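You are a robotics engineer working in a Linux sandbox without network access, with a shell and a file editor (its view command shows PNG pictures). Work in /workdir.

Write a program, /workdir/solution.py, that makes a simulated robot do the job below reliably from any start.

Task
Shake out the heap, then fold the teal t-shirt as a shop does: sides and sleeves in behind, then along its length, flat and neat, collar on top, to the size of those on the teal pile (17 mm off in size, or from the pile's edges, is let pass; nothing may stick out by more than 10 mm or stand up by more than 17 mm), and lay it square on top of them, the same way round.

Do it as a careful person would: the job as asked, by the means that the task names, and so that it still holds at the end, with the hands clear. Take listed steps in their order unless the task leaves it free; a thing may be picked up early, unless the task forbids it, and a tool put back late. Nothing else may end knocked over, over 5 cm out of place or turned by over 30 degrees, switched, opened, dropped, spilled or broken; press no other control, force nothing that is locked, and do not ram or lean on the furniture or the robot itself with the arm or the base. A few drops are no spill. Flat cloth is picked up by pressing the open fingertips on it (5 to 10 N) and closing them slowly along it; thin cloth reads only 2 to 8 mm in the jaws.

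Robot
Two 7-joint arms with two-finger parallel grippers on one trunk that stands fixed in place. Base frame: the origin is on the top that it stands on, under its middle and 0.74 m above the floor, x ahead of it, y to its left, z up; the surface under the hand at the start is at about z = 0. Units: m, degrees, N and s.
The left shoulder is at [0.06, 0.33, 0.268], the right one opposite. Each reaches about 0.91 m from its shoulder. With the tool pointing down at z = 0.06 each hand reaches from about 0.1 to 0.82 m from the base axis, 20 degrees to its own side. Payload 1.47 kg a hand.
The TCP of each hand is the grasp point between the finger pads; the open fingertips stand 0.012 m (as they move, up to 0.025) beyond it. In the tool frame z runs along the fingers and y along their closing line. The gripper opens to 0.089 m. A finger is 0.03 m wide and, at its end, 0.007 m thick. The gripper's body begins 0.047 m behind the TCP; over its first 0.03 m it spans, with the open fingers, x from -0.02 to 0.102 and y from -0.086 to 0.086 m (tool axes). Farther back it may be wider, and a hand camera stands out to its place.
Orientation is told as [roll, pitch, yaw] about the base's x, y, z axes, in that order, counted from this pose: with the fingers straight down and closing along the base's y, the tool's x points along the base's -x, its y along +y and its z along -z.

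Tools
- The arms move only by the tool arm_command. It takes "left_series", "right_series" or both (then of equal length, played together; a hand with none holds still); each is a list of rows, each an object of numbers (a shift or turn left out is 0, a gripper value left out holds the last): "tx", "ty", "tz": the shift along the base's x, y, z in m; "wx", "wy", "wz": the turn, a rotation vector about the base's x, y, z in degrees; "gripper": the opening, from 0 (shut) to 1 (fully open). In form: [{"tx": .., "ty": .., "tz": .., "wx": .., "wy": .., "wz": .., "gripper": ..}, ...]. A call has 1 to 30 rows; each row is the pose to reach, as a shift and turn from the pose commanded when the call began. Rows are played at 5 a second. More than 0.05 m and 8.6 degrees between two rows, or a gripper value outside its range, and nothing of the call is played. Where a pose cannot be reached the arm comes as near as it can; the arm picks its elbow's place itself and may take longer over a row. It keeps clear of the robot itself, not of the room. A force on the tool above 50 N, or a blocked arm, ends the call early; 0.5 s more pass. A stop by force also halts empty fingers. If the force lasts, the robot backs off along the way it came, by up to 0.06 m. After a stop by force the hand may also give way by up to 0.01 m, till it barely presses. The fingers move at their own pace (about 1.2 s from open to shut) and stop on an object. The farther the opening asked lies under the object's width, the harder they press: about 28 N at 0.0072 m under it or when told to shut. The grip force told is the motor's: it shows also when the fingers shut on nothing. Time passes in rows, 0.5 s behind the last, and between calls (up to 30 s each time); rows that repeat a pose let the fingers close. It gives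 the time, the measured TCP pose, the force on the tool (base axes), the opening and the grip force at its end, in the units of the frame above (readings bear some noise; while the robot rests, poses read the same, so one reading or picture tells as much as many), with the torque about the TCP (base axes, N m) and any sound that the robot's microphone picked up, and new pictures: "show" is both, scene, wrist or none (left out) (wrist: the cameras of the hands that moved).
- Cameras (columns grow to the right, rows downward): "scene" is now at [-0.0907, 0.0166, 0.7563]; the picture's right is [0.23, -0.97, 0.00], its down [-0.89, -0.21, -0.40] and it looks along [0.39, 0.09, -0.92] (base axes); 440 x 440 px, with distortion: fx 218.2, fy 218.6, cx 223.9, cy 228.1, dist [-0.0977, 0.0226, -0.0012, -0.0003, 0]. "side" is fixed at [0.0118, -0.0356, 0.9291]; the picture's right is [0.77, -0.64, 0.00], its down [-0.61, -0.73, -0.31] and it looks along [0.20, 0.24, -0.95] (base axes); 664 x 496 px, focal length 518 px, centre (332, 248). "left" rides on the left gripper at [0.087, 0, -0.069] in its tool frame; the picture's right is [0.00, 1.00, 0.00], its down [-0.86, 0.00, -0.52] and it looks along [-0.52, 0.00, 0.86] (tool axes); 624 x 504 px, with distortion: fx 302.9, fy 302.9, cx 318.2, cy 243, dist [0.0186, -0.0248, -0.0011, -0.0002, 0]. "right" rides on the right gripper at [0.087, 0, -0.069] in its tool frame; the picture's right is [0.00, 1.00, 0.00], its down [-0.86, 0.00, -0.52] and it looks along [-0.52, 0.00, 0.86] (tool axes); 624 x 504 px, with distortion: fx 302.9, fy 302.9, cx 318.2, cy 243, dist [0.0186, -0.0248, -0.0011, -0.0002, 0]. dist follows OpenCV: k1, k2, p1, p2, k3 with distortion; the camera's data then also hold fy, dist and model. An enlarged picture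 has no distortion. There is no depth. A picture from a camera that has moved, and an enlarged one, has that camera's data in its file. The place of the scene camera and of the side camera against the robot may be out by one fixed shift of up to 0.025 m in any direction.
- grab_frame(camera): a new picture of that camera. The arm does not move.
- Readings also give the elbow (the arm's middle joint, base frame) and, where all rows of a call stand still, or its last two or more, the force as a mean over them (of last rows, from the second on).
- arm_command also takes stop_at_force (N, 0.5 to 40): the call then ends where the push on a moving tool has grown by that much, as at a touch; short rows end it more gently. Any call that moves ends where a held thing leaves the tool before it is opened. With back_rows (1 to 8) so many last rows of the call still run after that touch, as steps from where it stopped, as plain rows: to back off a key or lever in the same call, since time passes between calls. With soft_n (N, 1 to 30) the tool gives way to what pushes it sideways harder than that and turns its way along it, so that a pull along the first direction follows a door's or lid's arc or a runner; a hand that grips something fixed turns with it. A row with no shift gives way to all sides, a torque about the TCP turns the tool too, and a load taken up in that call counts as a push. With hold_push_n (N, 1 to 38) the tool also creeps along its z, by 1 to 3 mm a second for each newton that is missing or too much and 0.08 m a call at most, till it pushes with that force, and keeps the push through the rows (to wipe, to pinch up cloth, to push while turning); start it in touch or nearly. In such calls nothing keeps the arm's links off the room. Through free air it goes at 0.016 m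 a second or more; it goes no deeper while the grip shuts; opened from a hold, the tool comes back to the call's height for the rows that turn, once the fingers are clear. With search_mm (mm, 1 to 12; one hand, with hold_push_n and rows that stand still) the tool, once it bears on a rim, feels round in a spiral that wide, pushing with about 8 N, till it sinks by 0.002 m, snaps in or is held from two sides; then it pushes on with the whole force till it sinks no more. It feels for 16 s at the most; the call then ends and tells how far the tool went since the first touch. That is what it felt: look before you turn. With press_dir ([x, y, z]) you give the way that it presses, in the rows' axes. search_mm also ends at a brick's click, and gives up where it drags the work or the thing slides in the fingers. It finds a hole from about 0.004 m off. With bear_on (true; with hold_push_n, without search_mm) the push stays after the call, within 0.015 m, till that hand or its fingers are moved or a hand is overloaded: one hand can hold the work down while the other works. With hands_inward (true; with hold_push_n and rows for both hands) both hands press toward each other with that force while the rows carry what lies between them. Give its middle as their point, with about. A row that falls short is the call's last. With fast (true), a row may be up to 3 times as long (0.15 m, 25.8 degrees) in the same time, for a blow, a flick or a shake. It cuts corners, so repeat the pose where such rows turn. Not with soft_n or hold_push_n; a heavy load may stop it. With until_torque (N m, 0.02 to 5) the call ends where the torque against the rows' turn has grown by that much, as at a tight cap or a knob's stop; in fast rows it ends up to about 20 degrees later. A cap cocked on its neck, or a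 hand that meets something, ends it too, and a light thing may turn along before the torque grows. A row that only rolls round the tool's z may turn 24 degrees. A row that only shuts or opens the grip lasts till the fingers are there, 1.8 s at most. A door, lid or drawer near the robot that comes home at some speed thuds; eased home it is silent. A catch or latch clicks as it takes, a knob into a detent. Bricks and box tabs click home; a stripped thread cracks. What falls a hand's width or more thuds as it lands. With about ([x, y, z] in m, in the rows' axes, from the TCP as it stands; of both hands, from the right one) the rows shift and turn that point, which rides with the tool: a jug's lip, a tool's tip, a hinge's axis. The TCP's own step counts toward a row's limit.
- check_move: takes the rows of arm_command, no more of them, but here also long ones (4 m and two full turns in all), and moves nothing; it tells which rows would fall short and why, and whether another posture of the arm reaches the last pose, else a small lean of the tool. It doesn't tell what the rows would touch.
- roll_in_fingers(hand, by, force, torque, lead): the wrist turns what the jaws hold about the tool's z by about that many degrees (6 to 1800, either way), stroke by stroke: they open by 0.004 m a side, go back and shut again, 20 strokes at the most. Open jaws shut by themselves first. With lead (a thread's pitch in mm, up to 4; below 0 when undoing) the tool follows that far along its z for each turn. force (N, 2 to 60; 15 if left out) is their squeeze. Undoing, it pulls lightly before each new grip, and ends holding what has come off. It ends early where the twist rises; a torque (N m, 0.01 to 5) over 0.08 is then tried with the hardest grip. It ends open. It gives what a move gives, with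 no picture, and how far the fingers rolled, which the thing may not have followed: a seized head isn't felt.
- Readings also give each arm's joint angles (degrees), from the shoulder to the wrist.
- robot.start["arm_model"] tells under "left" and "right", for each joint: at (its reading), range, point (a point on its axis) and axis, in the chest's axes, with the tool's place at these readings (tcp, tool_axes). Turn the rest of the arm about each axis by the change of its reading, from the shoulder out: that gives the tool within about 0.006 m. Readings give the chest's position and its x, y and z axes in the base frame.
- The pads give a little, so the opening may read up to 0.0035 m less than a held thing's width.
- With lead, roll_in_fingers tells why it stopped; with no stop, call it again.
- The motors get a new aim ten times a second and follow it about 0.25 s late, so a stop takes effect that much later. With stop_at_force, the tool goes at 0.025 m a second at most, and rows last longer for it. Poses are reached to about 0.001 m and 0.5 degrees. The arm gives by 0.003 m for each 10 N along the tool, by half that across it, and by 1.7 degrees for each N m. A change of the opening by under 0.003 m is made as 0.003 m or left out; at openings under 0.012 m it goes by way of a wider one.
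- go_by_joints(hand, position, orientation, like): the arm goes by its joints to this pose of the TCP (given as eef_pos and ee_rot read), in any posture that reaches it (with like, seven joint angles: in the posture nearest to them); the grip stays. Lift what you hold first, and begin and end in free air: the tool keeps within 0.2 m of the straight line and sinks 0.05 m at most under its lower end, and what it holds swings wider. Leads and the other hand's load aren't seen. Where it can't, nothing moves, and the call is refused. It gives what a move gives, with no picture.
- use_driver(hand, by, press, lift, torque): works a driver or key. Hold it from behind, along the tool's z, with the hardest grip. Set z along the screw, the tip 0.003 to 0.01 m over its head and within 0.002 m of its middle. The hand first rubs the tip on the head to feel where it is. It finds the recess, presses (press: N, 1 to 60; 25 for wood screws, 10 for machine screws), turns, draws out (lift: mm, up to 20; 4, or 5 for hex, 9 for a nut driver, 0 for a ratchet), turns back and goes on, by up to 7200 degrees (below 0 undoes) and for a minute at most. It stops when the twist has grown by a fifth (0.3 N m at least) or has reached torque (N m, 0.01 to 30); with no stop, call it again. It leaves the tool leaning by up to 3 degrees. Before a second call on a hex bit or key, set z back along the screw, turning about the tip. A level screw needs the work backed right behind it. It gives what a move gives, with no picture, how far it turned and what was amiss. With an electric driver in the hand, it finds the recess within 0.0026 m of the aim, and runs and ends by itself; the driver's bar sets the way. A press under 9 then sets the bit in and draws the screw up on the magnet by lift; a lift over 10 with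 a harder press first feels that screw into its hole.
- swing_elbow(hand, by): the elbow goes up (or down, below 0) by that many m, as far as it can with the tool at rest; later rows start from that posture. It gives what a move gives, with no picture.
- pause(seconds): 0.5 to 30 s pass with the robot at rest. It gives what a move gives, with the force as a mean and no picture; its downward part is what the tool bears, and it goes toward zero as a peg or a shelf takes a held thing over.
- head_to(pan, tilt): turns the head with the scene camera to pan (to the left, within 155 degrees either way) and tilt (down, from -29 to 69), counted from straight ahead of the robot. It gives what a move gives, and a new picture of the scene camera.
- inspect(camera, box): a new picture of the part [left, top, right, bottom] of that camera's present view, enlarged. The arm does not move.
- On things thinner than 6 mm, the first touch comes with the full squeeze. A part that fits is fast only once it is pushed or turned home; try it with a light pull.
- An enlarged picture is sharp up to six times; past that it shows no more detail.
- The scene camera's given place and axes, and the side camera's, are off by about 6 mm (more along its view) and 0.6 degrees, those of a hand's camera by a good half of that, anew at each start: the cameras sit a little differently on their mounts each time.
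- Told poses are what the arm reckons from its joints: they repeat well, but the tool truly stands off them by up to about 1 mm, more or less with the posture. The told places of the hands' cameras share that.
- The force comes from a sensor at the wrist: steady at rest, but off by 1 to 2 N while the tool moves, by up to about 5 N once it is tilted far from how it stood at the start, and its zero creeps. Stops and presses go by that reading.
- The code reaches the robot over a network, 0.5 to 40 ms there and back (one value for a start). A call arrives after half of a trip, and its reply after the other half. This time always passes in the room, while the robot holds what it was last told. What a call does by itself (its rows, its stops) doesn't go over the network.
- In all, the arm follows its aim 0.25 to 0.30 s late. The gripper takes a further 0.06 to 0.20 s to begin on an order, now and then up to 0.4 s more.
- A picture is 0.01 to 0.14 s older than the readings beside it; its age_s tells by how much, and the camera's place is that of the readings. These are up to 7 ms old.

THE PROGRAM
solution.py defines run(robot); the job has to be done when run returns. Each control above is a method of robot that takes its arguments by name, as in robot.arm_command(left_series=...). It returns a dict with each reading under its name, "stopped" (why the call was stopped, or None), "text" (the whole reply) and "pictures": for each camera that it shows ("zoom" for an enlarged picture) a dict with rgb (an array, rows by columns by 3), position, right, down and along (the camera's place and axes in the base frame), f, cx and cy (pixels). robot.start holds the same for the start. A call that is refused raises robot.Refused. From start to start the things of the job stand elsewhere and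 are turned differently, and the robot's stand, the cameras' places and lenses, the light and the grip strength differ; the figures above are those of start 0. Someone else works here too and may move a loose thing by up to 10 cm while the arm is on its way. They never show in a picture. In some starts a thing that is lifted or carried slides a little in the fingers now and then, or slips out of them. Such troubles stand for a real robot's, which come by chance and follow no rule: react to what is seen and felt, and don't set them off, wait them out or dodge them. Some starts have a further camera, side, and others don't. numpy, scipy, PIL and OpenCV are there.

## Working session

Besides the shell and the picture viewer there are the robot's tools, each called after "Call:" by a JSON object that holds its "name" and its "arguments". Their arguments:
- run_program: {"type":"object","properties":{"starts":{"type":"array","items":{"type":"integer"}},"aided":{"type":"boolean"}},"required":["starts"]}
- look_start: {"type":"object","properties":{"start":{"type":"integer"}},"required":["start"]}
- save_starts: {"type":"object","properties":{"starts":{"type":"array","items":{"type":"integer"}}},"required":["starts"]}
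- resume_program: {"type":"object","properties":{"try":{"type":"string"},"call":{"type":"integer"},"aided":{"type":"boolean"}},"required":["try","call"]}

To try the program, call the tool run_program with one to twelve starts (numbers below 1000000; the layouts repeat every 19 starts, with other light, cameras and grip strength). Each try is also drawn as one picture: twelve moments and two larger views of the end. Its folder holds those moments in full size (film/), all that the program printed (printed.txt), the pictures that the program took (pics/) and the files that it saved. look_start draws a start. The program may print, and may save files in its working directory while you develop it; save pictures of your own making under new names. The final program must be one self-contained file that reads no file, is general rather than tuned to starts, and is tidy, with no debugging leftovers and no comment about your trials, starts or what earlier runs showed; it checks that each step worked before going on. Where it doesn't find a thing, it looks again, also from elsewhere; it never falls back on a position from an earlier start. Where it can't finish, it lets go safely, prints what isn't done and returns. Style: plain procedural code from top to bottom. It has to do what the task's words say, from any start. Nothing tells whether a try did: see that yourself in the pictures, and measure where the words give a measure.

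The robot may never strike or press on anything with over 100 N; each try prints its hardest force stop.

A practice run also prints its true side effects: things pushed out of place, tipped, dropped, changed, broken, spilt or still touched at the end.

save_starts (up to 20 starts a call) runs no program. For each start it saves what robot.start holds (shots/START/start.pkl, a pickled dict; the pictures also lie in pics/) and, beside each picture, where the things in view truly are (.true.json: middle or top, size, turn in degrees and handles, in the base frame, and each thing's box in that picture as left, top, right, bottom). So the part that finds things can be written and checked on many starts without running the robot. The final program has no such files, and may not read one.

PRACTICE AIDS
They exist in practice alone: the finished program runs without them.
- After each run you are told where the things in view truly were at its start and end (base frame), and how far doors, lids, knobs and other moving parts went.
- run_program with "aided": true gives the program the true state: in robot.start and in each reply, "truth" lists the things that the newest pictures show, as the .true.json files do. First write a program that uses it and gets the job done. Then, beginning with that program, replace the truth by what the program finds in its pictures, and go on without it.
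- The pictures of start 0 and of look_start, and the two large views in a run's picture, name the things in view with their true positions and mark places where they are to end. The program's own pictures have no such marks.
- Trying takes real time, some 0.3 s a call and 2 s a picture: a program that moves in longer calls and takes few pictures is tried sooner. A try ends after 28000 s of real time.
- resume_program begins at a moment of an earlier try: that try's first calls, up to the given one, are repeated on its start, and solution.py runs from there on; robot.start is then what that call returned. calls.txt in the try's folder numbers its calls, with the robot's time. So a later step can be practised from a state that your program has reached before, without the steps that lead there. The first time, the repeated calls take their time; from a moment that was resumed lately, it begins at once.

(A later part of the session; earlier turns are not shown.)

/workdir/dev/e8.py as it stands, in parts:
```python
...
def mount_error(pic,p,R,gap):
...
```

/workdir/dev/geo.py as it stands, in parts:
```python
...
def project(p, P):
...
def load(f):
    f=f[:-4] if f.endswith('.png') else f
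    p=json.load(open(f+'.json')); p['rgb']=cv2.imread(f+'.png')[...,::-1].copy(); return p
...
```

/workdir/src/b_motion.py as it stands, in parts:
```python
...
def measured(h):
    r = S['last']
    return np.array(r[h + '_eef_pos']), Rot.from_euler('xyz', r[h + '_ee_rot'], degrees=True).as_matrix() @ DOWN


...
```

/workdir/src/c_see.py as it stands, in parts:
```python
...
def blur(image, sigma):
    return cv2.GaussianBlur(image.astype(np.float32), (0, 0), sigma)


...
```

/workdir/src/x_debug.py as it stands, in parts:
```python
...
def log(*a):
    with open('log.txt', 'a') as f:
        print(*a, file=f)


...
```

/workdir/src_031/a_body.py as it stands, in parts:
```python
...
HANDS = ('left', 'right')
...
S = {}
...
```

```bash
cd /workdir && cat dev/sheet.py dev/fake.py; python3 dev/sheet.py 032 0,3,9,1,2,8 'rpiled' 200 1
```

```text
import sys,glob,cv2,numpy as np,re
run,starts,pat,H=sys.argv[1],sys.argv[2].split(','),sys.argv[3],int(sys.argv[4])
per=int(sys.argv[5]) if len(sys.argv)>5 else 1
rows=[]
for s in starts:
    fs=[f for f in sorted(glob.glob(f'/workdir/runs/{run}_start{s}/m*.png')) if re.search(pat,f.split('/')[-1][4:-4])]
    ims=[]
    for f in fs:
        im=cv2.imread(f); im=cv2.resize(im,(im.shape[1]*H//im.shape[0],H),interpolation=cv2.INTER_AREA)
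        im=np.clip(im*min(2.0,125/np.median(im.max(2))),0,255).astype('u1')
        cv2.putText(im,s+' '+f.split('/')[-1][4:-4],(2,12),0,.45,(0,0,255),1); ims.append(im)
    rows.append(np.hstack(ims) if ims else np.zeros((H,10,3),'u1'))
W=max(r.shape[1] for r in rows); rows=[np.pad(r,((0,0),(0,W-r.shape[1]),(0,0))) for r in rows]
while len(rows)%per: rows.append(rows[0]*0)
cv2.imwrite('/tmp/a.png',np.vstack([np.hstack(rows[i:i+per]) for i in range(0,len(rows),per)]))
"""Stand-in robot with a flat painted world: catches Python errors and shows the planned room for each step."""
import pickle, json, glob, numpy as np, os, sys, cv2, time
from scipy.spatial.transform import Rotation as Rot
sys.path.insert(0,'/workdir/dev'); import geo
DOWN=np.diag([-1.,1,-1]); CELL=0.002; O=np.array([-0.5,-0.7]); N=900
W=np.stack(np.meshgrid(O[0]+CELL*np.arange(N),O[1]+CELL*np.arange(N)),-1)
def poly(P): return cv2.fillPoly(np.zeros((N,N),'u1'),[np.round((np.array(P)-O)/CELL).astype('i4')],1)>0
NOISE=cv2.GaussianBlur(np.random.RandomState(0).randn(N,N).astype('f4'),(0,0),0.8)*0.1+1
PILE=cv2.imread('/workdir/runs/017_start12/m02_rpile.png')[:,:321,::-1]
class Fake:
    class Refused(Exception): pass
    def __init__(s,k,g):
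        s.g=g; s.start=pickle.load(open(f'/workdir/shots/{k}/start.pkl','rb')); s.r=dict(s.start); s.t=0; s.lines=[]; s.calls=0
        for f in glob.glob(f'/workdir/shots/{k}/pics/*.true.json'):
            d=json.load(open(f)); d=d if isinstance(d,list) else d['things']
            for t in d:
                if t['name']=='teal t-shirt': s.tee=t
                if t['name'].startswith('folded') and t['centre'][2]>.02: s.pile=t
        if not hasattr(s,'pile'): s.pile=dict(centre=[0.12,0.52],yaw=-100)
        a,b=np.array(s.tee['own_corners'])[2:,:2]; s.line(a,b,0.02); s.ontop=None
    def line(s,a,b,x=0):
        u=(b-a)/np.linalg.norm(b-a); d=np.array([-u[1],u[0]]); a=a-x*u; b=b+x*u; m=(a+b)/2
        s.mask=poly([a+.02*d,m+.08*d,b+.02*d,b-.02*d,m-.08*d,a-.02*d])
    def shirt(s,m,e,flap):
        d=np.array([-e[1],e[0]])
        H=[(0,.16),(.26,.162),(.25,.215 if flap else .195),(.33,.25 if flap else .205)]+([] if flap else [(.387,.13),(.432,.05),(.415,0.01)])
        s.mask=poly([m+a*e+b*d for a,b in H]+[m+a*e-b*d for a,b in H[::-1]])
        s.lines=[(m+.228*e+k*.05*d,m+.287*e+k*.16*d) for k in(1,-1)] if flap else []
    def fold(s,p,q):
        u=(q-p)/np.linalg.norm(q-p); c=(p+q)/2; t=(W-c)@u
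        M=((W-2*t[...,None]*u-O)/CELL).astype('f4')
        s.mask=(t>0)&(s.mask|(cv2.remap(s.mask.astype('u1'),M[...,0],M[...,1],cv2.INTER_NEAREST)>0))
    def rep(s):
        s.calls+=1; s.r=dict(s.r,time=round(s.t,1),text='',stopped=None)
        for h in('left','right'):
            V=s.g['stance_of'](h,*s.pose(h)); s.r[h+'_elbow']=s.g['limbs'](h,V)[0][11]
        return s.r
    def pose(s,h): return np.array(s.r[h+'_eef_pos']),Rot.from_euler('xyz',s.r[h+'_ee_rot'],degrees=True).as_matrix()@DOWN
    def arm_command(s,fast=False,**kw):
        s.r=dict(s.r); g=s.g; path={}
        for h in('left','right'):
            rows=kw.get(h+'_series'); p,R0=s.pose(h)
            if not rows: path[h]=g['stance_of'](h,p,R0)[None]; continue
            assert len(rows)<=30
            a=np.array([[r.get(k,0) for k in('tx','ty','tz','wx','wy','wz')] for r in rows]); b=np.vstack([np.zeros(6),a]); m=3 if fast else 1
            assert np.linalg.norm(np.diff(b[:,:3],axis=0),axis=1).max()<=0.05*m,('step',np.linalg.norm(np.diff(b[:,:3],axis=0),axis=1).max())
            R=Rot.from_rotvec(b[:,3:],degrees=True); assert np.degrees((R[1:]*R[:-1].inv()).magnitude()).max()<=8.6*m,'turn'
            path[h]=np.array([g['stance_of'](h,p+a[i,:3],R[i+1].as_matrix()@R0) for i in range(len(a))])
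            q=np.array(s.r[h+'_joint angles'])
            for i in range(len(a)):
                for _ in range(3): q=q+g['joint_step'](h,q,p+a[i,:3],R[i+1].as_matrix()@R0)
            s.r[h+'_joint angles']=list(q)
            s.r[h+'_eef_pos']=list(p+a[-1,:3])
            s.r[h+'_ee_rot']=list((R[-1]*Rot.from_euler('xyz',s.r[h+'_ee_rot'],degrees=True)).as_euler('xyz',degrees=True))
            for r in rows:
                if 'gripper' in r: s.r[h+'_finger_gap']=max(r['gripper']*.089,.0035 if s.ontop is None else .005)
            n=len(rows)
        room=[g['slack'](h,path[h]).min() for h in path]+[g['apart'](*(g['limbs'](h,path[h])[0] for h in path)).min()]
        if min(room)<0.003: g['log']('      ROOM',np.round(room,3),s.t,[f.name for f in __import__('traceback').extract_stack()[-7:-2]])
        v=np.subtract(s.r['left_eef_pos'],s.r['right_eef_pos']); T=max(np.linalg.norm(v)-.45,0)*100*(s.r['left_finger_gap']<.01)*(s.r['right_finger_gap']<.01)
        for h,k in(('left',-1),('right',1)):
            s.r[h+'_wrist_force']=k*T*v/np.linalg.norm(v)+[0,0,max(0,(.032 if s.ontop and s.r[h+'_finger_gap']>.08 else .005)-path[h][-1,2])*1800]
        if s.r['left_finger_gap']<.01 or s.r['right_finger_gap']<.01: s.held={h:path[h][-1] for h in path if s.r[h+'_finger_gap']<.01}
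        s.t+=n*.2+.5
        return s.rep()
    def go_by_joints(s,hand,position,orientation,like=None):
        s.r=dict(s.r); s.r[hand+'_eef_pos']=position; s.r[hand+'_ee_rot']=orientation; s.r[hand+'_joint angles']=like; s.t+=3; return s.rep()
    def swing_elbow(s,hand,by):
        s.r=dict(s.r); q=np.array(s.r[hand+'_joint angles']); q[2]*=0.25
        for _ in range(30): q[[0,1,3,4,5,6]]+=s.g['joint_step'](hand,q,*s.pose(hand),[0,1,3,4,5,6])
        s.r[hand+'_joint angles']=list(q); s.t+=1.2; return s.rep()
    def grab_frame(s,camera):
        g=s.g; p,R=s.pose(camera); A=g['CAMERA_AXES']@R.T; eye=p+R@g['CAMERA']
        v,u=np.indices((504,624)); ray=((u-318)/303)[...,None]*A[0]+((v-243)/303)[...,None]*A[1]+A[2]
        def at(z): return eye[:2]+ray[...,:2]*((z-eye[2])/np.minimum(ray[...,2],-1e-3))[...,None]
        def look(im,z): M=((at(z)-O)/CELL).astype('f4'); return cv2.remap(im.astype('f4'),M[...,0],M[...,1],cv2.INTER_LINEAR)
        tex=np.where(s.mask[...,None],[50,95,110],[160,125,85]).astype('u1')
        for a,b in s.lines: cv2.line(tex,*[tuple(map(int,np.round((x-O)/CELL))) for x in(a,b)],(35,70,80),1)
        rgb=look(tex*NOISE[...,None],0.003)
        up=g['unit'](s.pile['yaw']+90); Q=at(.036)-s.pile['centre'][:2]; a,b=Q@up,Q@g['left_of'](up)
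        pile=cv2.remap(PILE,(166-b*1050).astype('f4'),(158-a*1020).astype('f4'),cv2.INTER_LINEAR)
        rgb=np.where(((abs(a)<.11)&(abs(b)<.09))[...,None],pile,rgb)
        return dict(pictures={camera:dict(rgb=rgb.clip(0,255).astype('u1'),position=eye,right=A[0],down=A[1],along=A[2],f=303.,cx=318.,cy=243.)})
    def head_to(s,**k): return dict(s.rep(),pictures=s.start['pictures'])
def main(k,sign):
    os.makedirs('/tmp/fk%d'%k,exist_ok=True); os.chdir('/tmp/fk%d'%k); os.system('rm -f *')
    g={}; exec(compile(open('/workdir/solution.py').read(),'/workdir/solution.py','exec'),g); F=Fake(k,g); old=dict(g)
    g['vary']=lambda k:(old['vary'](k),g['P'].update(v=int(os.environ.get('V',0))))
    faces=[sign<0,sign>0,sign>0]
    g['front_shows']=lambda *a:faces.pop(0)
    g['table_edges']=lambda *a:[(g['unit'](a),o,w) for a,o,w in(((0,.72,'back'),(180,.08,False),(-90,.46,'end')) if F.tee['centre'][0]<.3 else((45,1.05,'end'),(135,.41,'back'),(-135,.35,False),(-45,.4,False)))]
    def lay(robot):
        old['spread'](robot); e=g['S']['e']; c=sum(V[:2] for V in F.held.values())/2; F.shirt(c-.28*e,e,True); F.lines=[]
    def see(robot,name='',**k):
        if name=='turned': F.line(*[V[:2] for V in F.held.values()],0.01)
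        return old['see_shirt'](robot,name,**k)
    def drag(robot,sides,goal,turn):
        F.pile=dict(centre=goal,yaw=g['angle'](g['S']['pile']['up'])+turn*.8-90); old['push_pile'](robot,sides,goal,turn)
    def hem(robot):
        old['lay_by_hem'](robot); e=g['S']['e']; F.shirt(sum(V[:2] for V in F.held.values())/2-.02*e,e,False)
    def turn(robot,folds,**k):
        ok=old['turn_over'](robot,folds,**k)
        if ok and F.lines: F.shirt(F.m,F.e,False)
        elif ok: F.fold(*folds[0][:2])
        return ok
    def look(robot,points,height,hands=g['HANDS'],sway=0.0):
        if len(hands)==1:
            (V,)=F.held.values(); c=g['middle'](points); F.line(V[:2],V[:2]+(c-V[:2])*1.08)
        return old['look_from_above'](robot,points,height,hands,sway)
    def carry(robot):
        F.ontop=True; old['carry'](robot); F.mask[:]=False
    laid=[([.012,.01],4,0),([0,0],0,5),([0,0],0,0)]
    def see_laid(robot):
        pile=g['S']['pile']; g['relief'](robot,pile['view'],pile['centre'],.04,.06,'piled'); d,a,n=laid.pop(0)
        return pile['centre']+d,g['angle'](pile['up'])+a,0,pile['centre']+np.random.RandomState(0).uniform(-.07,.07,(n,2))
    g.update(see_laid=see_laid,lay_by_hem=hem,spread=lay,see_shirt=see,push_pile=drag,turn_over=turn,look_from_above=look,carry=carry)
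    t=time.process_time(); g['run'](F); print(open('log.txt').read(),'calls',F.calls,'cpu',time.process_time()-t)
if __name__=='__main__': main(int(sys.argv[1]),int(sys.argv[2]))
```

View /tmp/a.png

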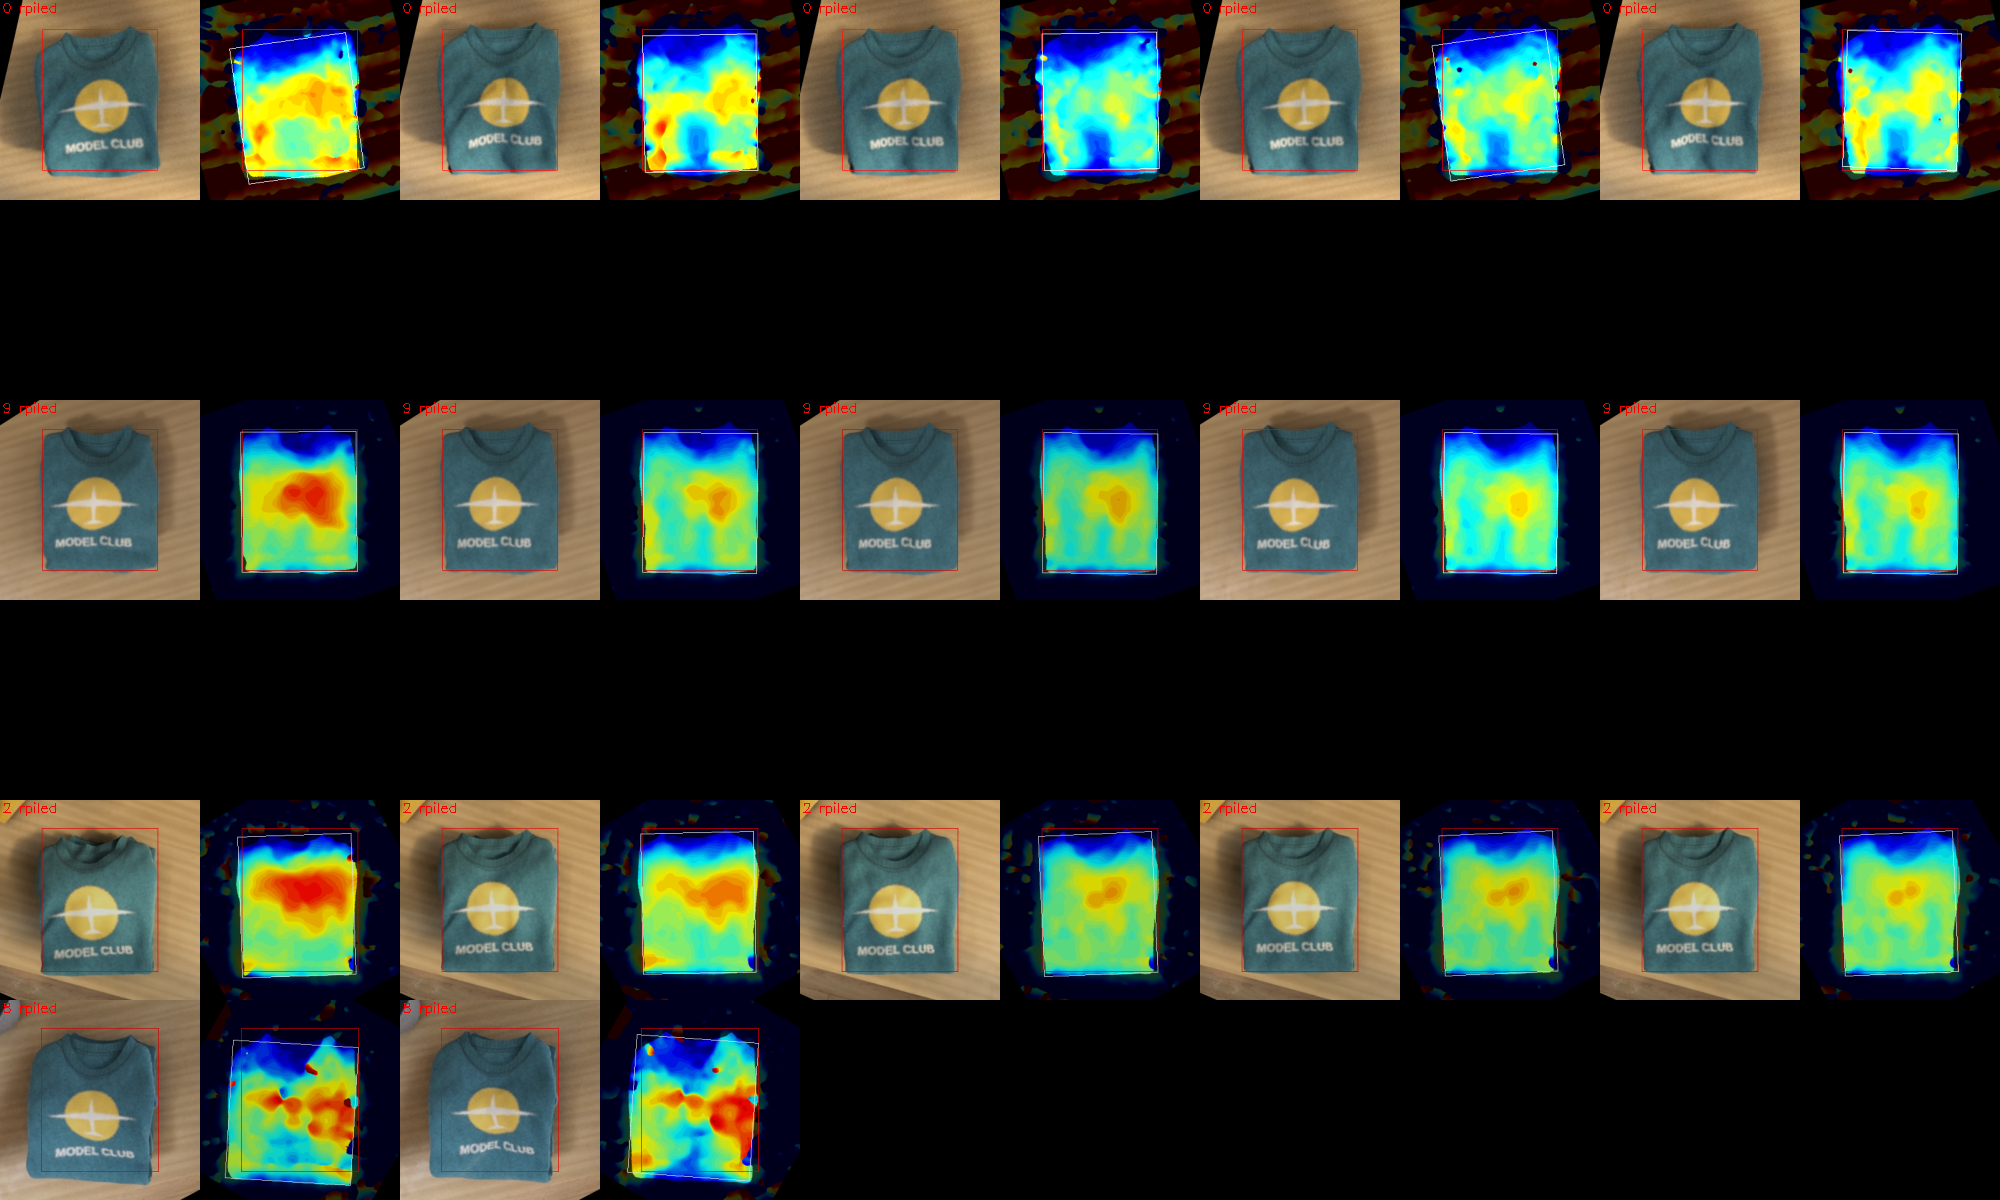

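```bash
cd /workdir && cat dev/geo.py | head -40 && cat > dev/e9.py <<'E'
import sys,glob,numpy as np,cv2,re,pickle,time,json
sys.path.insert(0,'dev'); import geo
from e8 import *
SHIFTS=np.array(list(itertools.product(np.arange(-0.008,0.0081,0.0005),np.arange(-0.006,0.0061,0.001),np.arange(-0.014,0.0141,0.001))))
SH=np.array(list(itertools.product(np.arange(-0.013,0.0131,0.001),repeat=3)))
def finger_fit(pic,p,R,gap,SH):
    k=np.linspace(0,1,12)[:,None]
    edges=np.vstack([[-0.011,0,0.012]+k*[0.022,0,0],[0.015,0,0.006]+k*[0,0,-0.028]])
    rim=np.vstack([edges+[0,side*gap/2,0] for side in(1,-1)])
    light=blur(np.log(pic['rgb'].mean(2)+10),1.0)
    slope=np.clip(np.roll(light,-2,1)-np.roll(light,2,1),-0.5,0.5)
    uv=project(pic,p+(rim-SH[:,None])@R.T).astype(np.float32)
    return (cv2.remap(slope,uv[...,0],uv[...,1],cv2.INTER_LINEAR)*-np.sign(rim[:,1])).mean(1)
if __name__=='__main__':
  D=[]
  for k in range(19):
    st=pickle.load(open(f'shots/{k}/start.pkl','rb')); S['last']=st; row=[]
    for h in HANDS:
        p,R=measured(h); pic=st['pictures'][h]
        b,s=mount_error(pic,p,R,st[h+'_finger_gap']); t=time.time(); f=finger_fit(pic,p,R,st[h+'_finger_gap'],SH)
        w=np.maximum(f-0.9*f.max(),0); c=w@SH/w.sum(); D.append(c-b)
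        row+=[np.round(b*1000,1),np.round((c-b)*1000,1),int((w>0).sum()),round(float(s),2)]
    print(k,*row,round(time.time()-t,2))
  print(np.mean(D,0),np.std(D,0))
E
python3 dev/e9.py
```

```text
import numpy as np, cv2
def project(p, P):
    P=np.asarray(P,float); d=P-np.asarray(p['position'])
    z=d@np.asarray(p['along']); zz=np.maximum(z,1e-3); x=d@np.asarray(p['right'])/zz; y=d@np.asarray(p['down'])/zz
    r2=x*x+y*y
    if p.get('dist') is not None:
        k1,k2,p1,p2,k3=p['dist']; s=1+k1*r2+k2*r2*r2+k3*r2**3
        x,y=x*s+2*p1*x*y+p2*(r2+2*x*x), y*s+p1*(r2+2*y*y)+2*p2*x*y
    u=p['f']*x+p['cx']; v=p.get('fy',p['f'])*y+p['cy']
    bad=(z<0.01)|(r2>3.2)
    return np.where(bad,-1e4,u),np.where(bad,-1e4,v)
def top(p,x0,x1,y0,y1,res,z=0.0,grid=True):
    xs=np.arange(x1,x0,-res); ys=np.arange(y1,y0,-res)
    X,Y=np.meshgrid(xs,ys,indexing='ij')
    u,v=project(p,np.stack([X,Y,0*X+z],-1))
    im=cv2.remap(p['rgb'],u.astype('f4'),v.astype('f4'),cv2.INTER_LINEAR)[...,::-1].copy()
    if grid:
        o=im.copy()
        for x in np.arange(np.ceil(x0*10),x1*10)/10:
            r=int(round((x1-x)/res)); cv2.line(o,(0,r),(im.shape[1],r),(255,255,255),1); cv2.putText(im,'%.1f'%x,(0,r-2),0,.4,(0,0,255),1);cv2.putText(o,'%.1f'%x,(0,r-2),0,.4,(0,0,255),1)
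        for y in np.arange(np.ceil(y0*10),y1*10)/10:
            c=int(round((y1-y)/res)); cv2.line(o,(c,0),(c,im.shape[0]),(255,255,255),1); cv2.putText(im,'%.1f'%y,(c+2,10),0,.4,(0,0,255),1);cv2.putText(o,'%.1f'%y,(c+2,10),0,.4,(0,0,255),1)
        im=cv2.addWeighted(im,.75,o,.25,0)
    return im
import json
def load(f):
    f=f[:-4] if f.endswith('.png') else f
    p=json.load(open(f+'.json')); p['rgb']=cv2.imread(f+'.png')[...,::-1].copy(); return p
def ray(p,u,v):
    K=np.array([[p['f'],0,p['cx']],[0,p.get('fy',p['f']),p['cy']],[0,0,1]])
    x=cv2.undistortPointsIter(np.array([[[u,v]]],float),K,np.array(p.get('dist',[0]*5),float),None,None,(3,50,1e-9))[0,0]
    return x[0]*np.array(p['right'])+x[1]*np.array(p['down'])+np.array(p['along'])
def ground(p,u,v,z=0):
    d=ray(p,u,v); o=np.array(p['position']); return o+d*(z-o[2])/d[2]
0 [0.4 1.  5.4] [-0.1  0.   0.1] 4 0.4 [-4.8  3.   7.8] [-0.2  0.   0.2] 2 0.34 0.08
1 [0.6 2.2 2.4] [ 0.1 -0.2  0.1] 4 0.31 [-1.  -1.   4.2] [ 0.1  0.  -0.8] 5 0.28 0.09
2 [-2.4  1.8 11.4] [0.4 0.2 0.1] 2 0.37 [-2.8 -0.8  7.4] [-0.2 -0.2 -0.4] 1 0.35 0.09
3 [-4.6 -1.8  9.4] [-0.1 -0.2  0.1] 4 0.42 [ 0.6 -2.  -2.8] [0.2 0.  0.1] 5 0.42 0.08
4 [-0.4  2.8 -2.6] [-0.1  0.2  0.1] 4 0.38 [-0.6  2.8 -3.2] [0.7 0.4 0.1] 9 0.29 0.08
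5 [-1.6  3.2  3.2] [ 0.2 -0.2  0.3] 4 0.4 [-1.  -0.6  4. ] [ 0.  -0.4  0. ] 1 0.39 0.07
6 [-2.   1.4  6. ] [ 0.  -0.4 -0. ] 4 0.37 [ 5.   2.2 -0.6] [ 0.  -0.2  0.6] 4 0.36 0.08
7 [1.8 1.6 2.6] [ 0.   0.3 -0.2] 8 0.39 [ 1.  -0.4  5.8] [-0.2 -0.  -0.4] 7 0.37 0.09
8 [-3.  -0.   5.4] [-0.1  0.  -0.1] 3 0.4 [1.  1.2 2.2] [ 0.  -0.2  0.3] 3 0.4 0.08
9 [-2.   0.6  7.4] [-0.1  0.2  0.6] 5 0.38 [ 4.2 -1.  -4.6] [-0.1  0.   0.2] 3 0.36 0.07
10 [-0.8 -1.6 -0.8] [-0.1 -0.4  0.5] 4 0.37 [-0.2 -2.2 -7.2] [0.2 0.2 0.6] 2 0.39 0.08
11 [-0.8 -1.8  8.8] [-0.  -0.2 -0.5] 3 0.37 [0.6 1.8 0.2] [-0.1  0.2  0.5] 6 0.39 0.09
12 [-0.4 -0.   0.8] [ 0.   0.  -0.1] 5 0.43 [ 3.  -0.4  2.4] [-0.1  0.4  0.4] 4 0.39 0.09
13 [-1.2  0.2 -0.4] [-0.  0.  0.] 4 0.4 [1.4 1.6 4. ] [0.  0.4 0. ] 2 0.39 0.08
14 [-2.6  3.   2.4] [-0.1  0.   0.1] 4 0.39 [ 0.2 -2.8  7. ] [-0.1 -0.2  0. ] 2 0.38 0.09
15 [ 3.4  2.8 -2.4] [0.  0.2 0.1] 4 0.42 [ 0.4 -0.   4. ] [-0.4  0.   0.3] 3 0.36 0.09
16 [3.  1.8 3.2] [-0.3  0.2  0.3] 4 0.39 [-2.8  1.   5.2] [-0.2  0.  -0.1] 2 0.39 0.08
17 [-3.8 -0.4 -0. ] [0.1 0.3 0.1] 4 0.38 [1.  1.6 4.6] [ 0.2  0.4 -0.6] 3 0.36 0.08
18 [-0.8  2.   0.4] [ 0.   0.  -0.3] 4 0.33 [-2.6  2.2  8.8] [-0.  -0.2  0.2] 2 0.33 0.08
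[-1.30426012e-06  1.39696203e-05  6.88532201e-05] [0.00018803 0.0002231  0.00032756]
```

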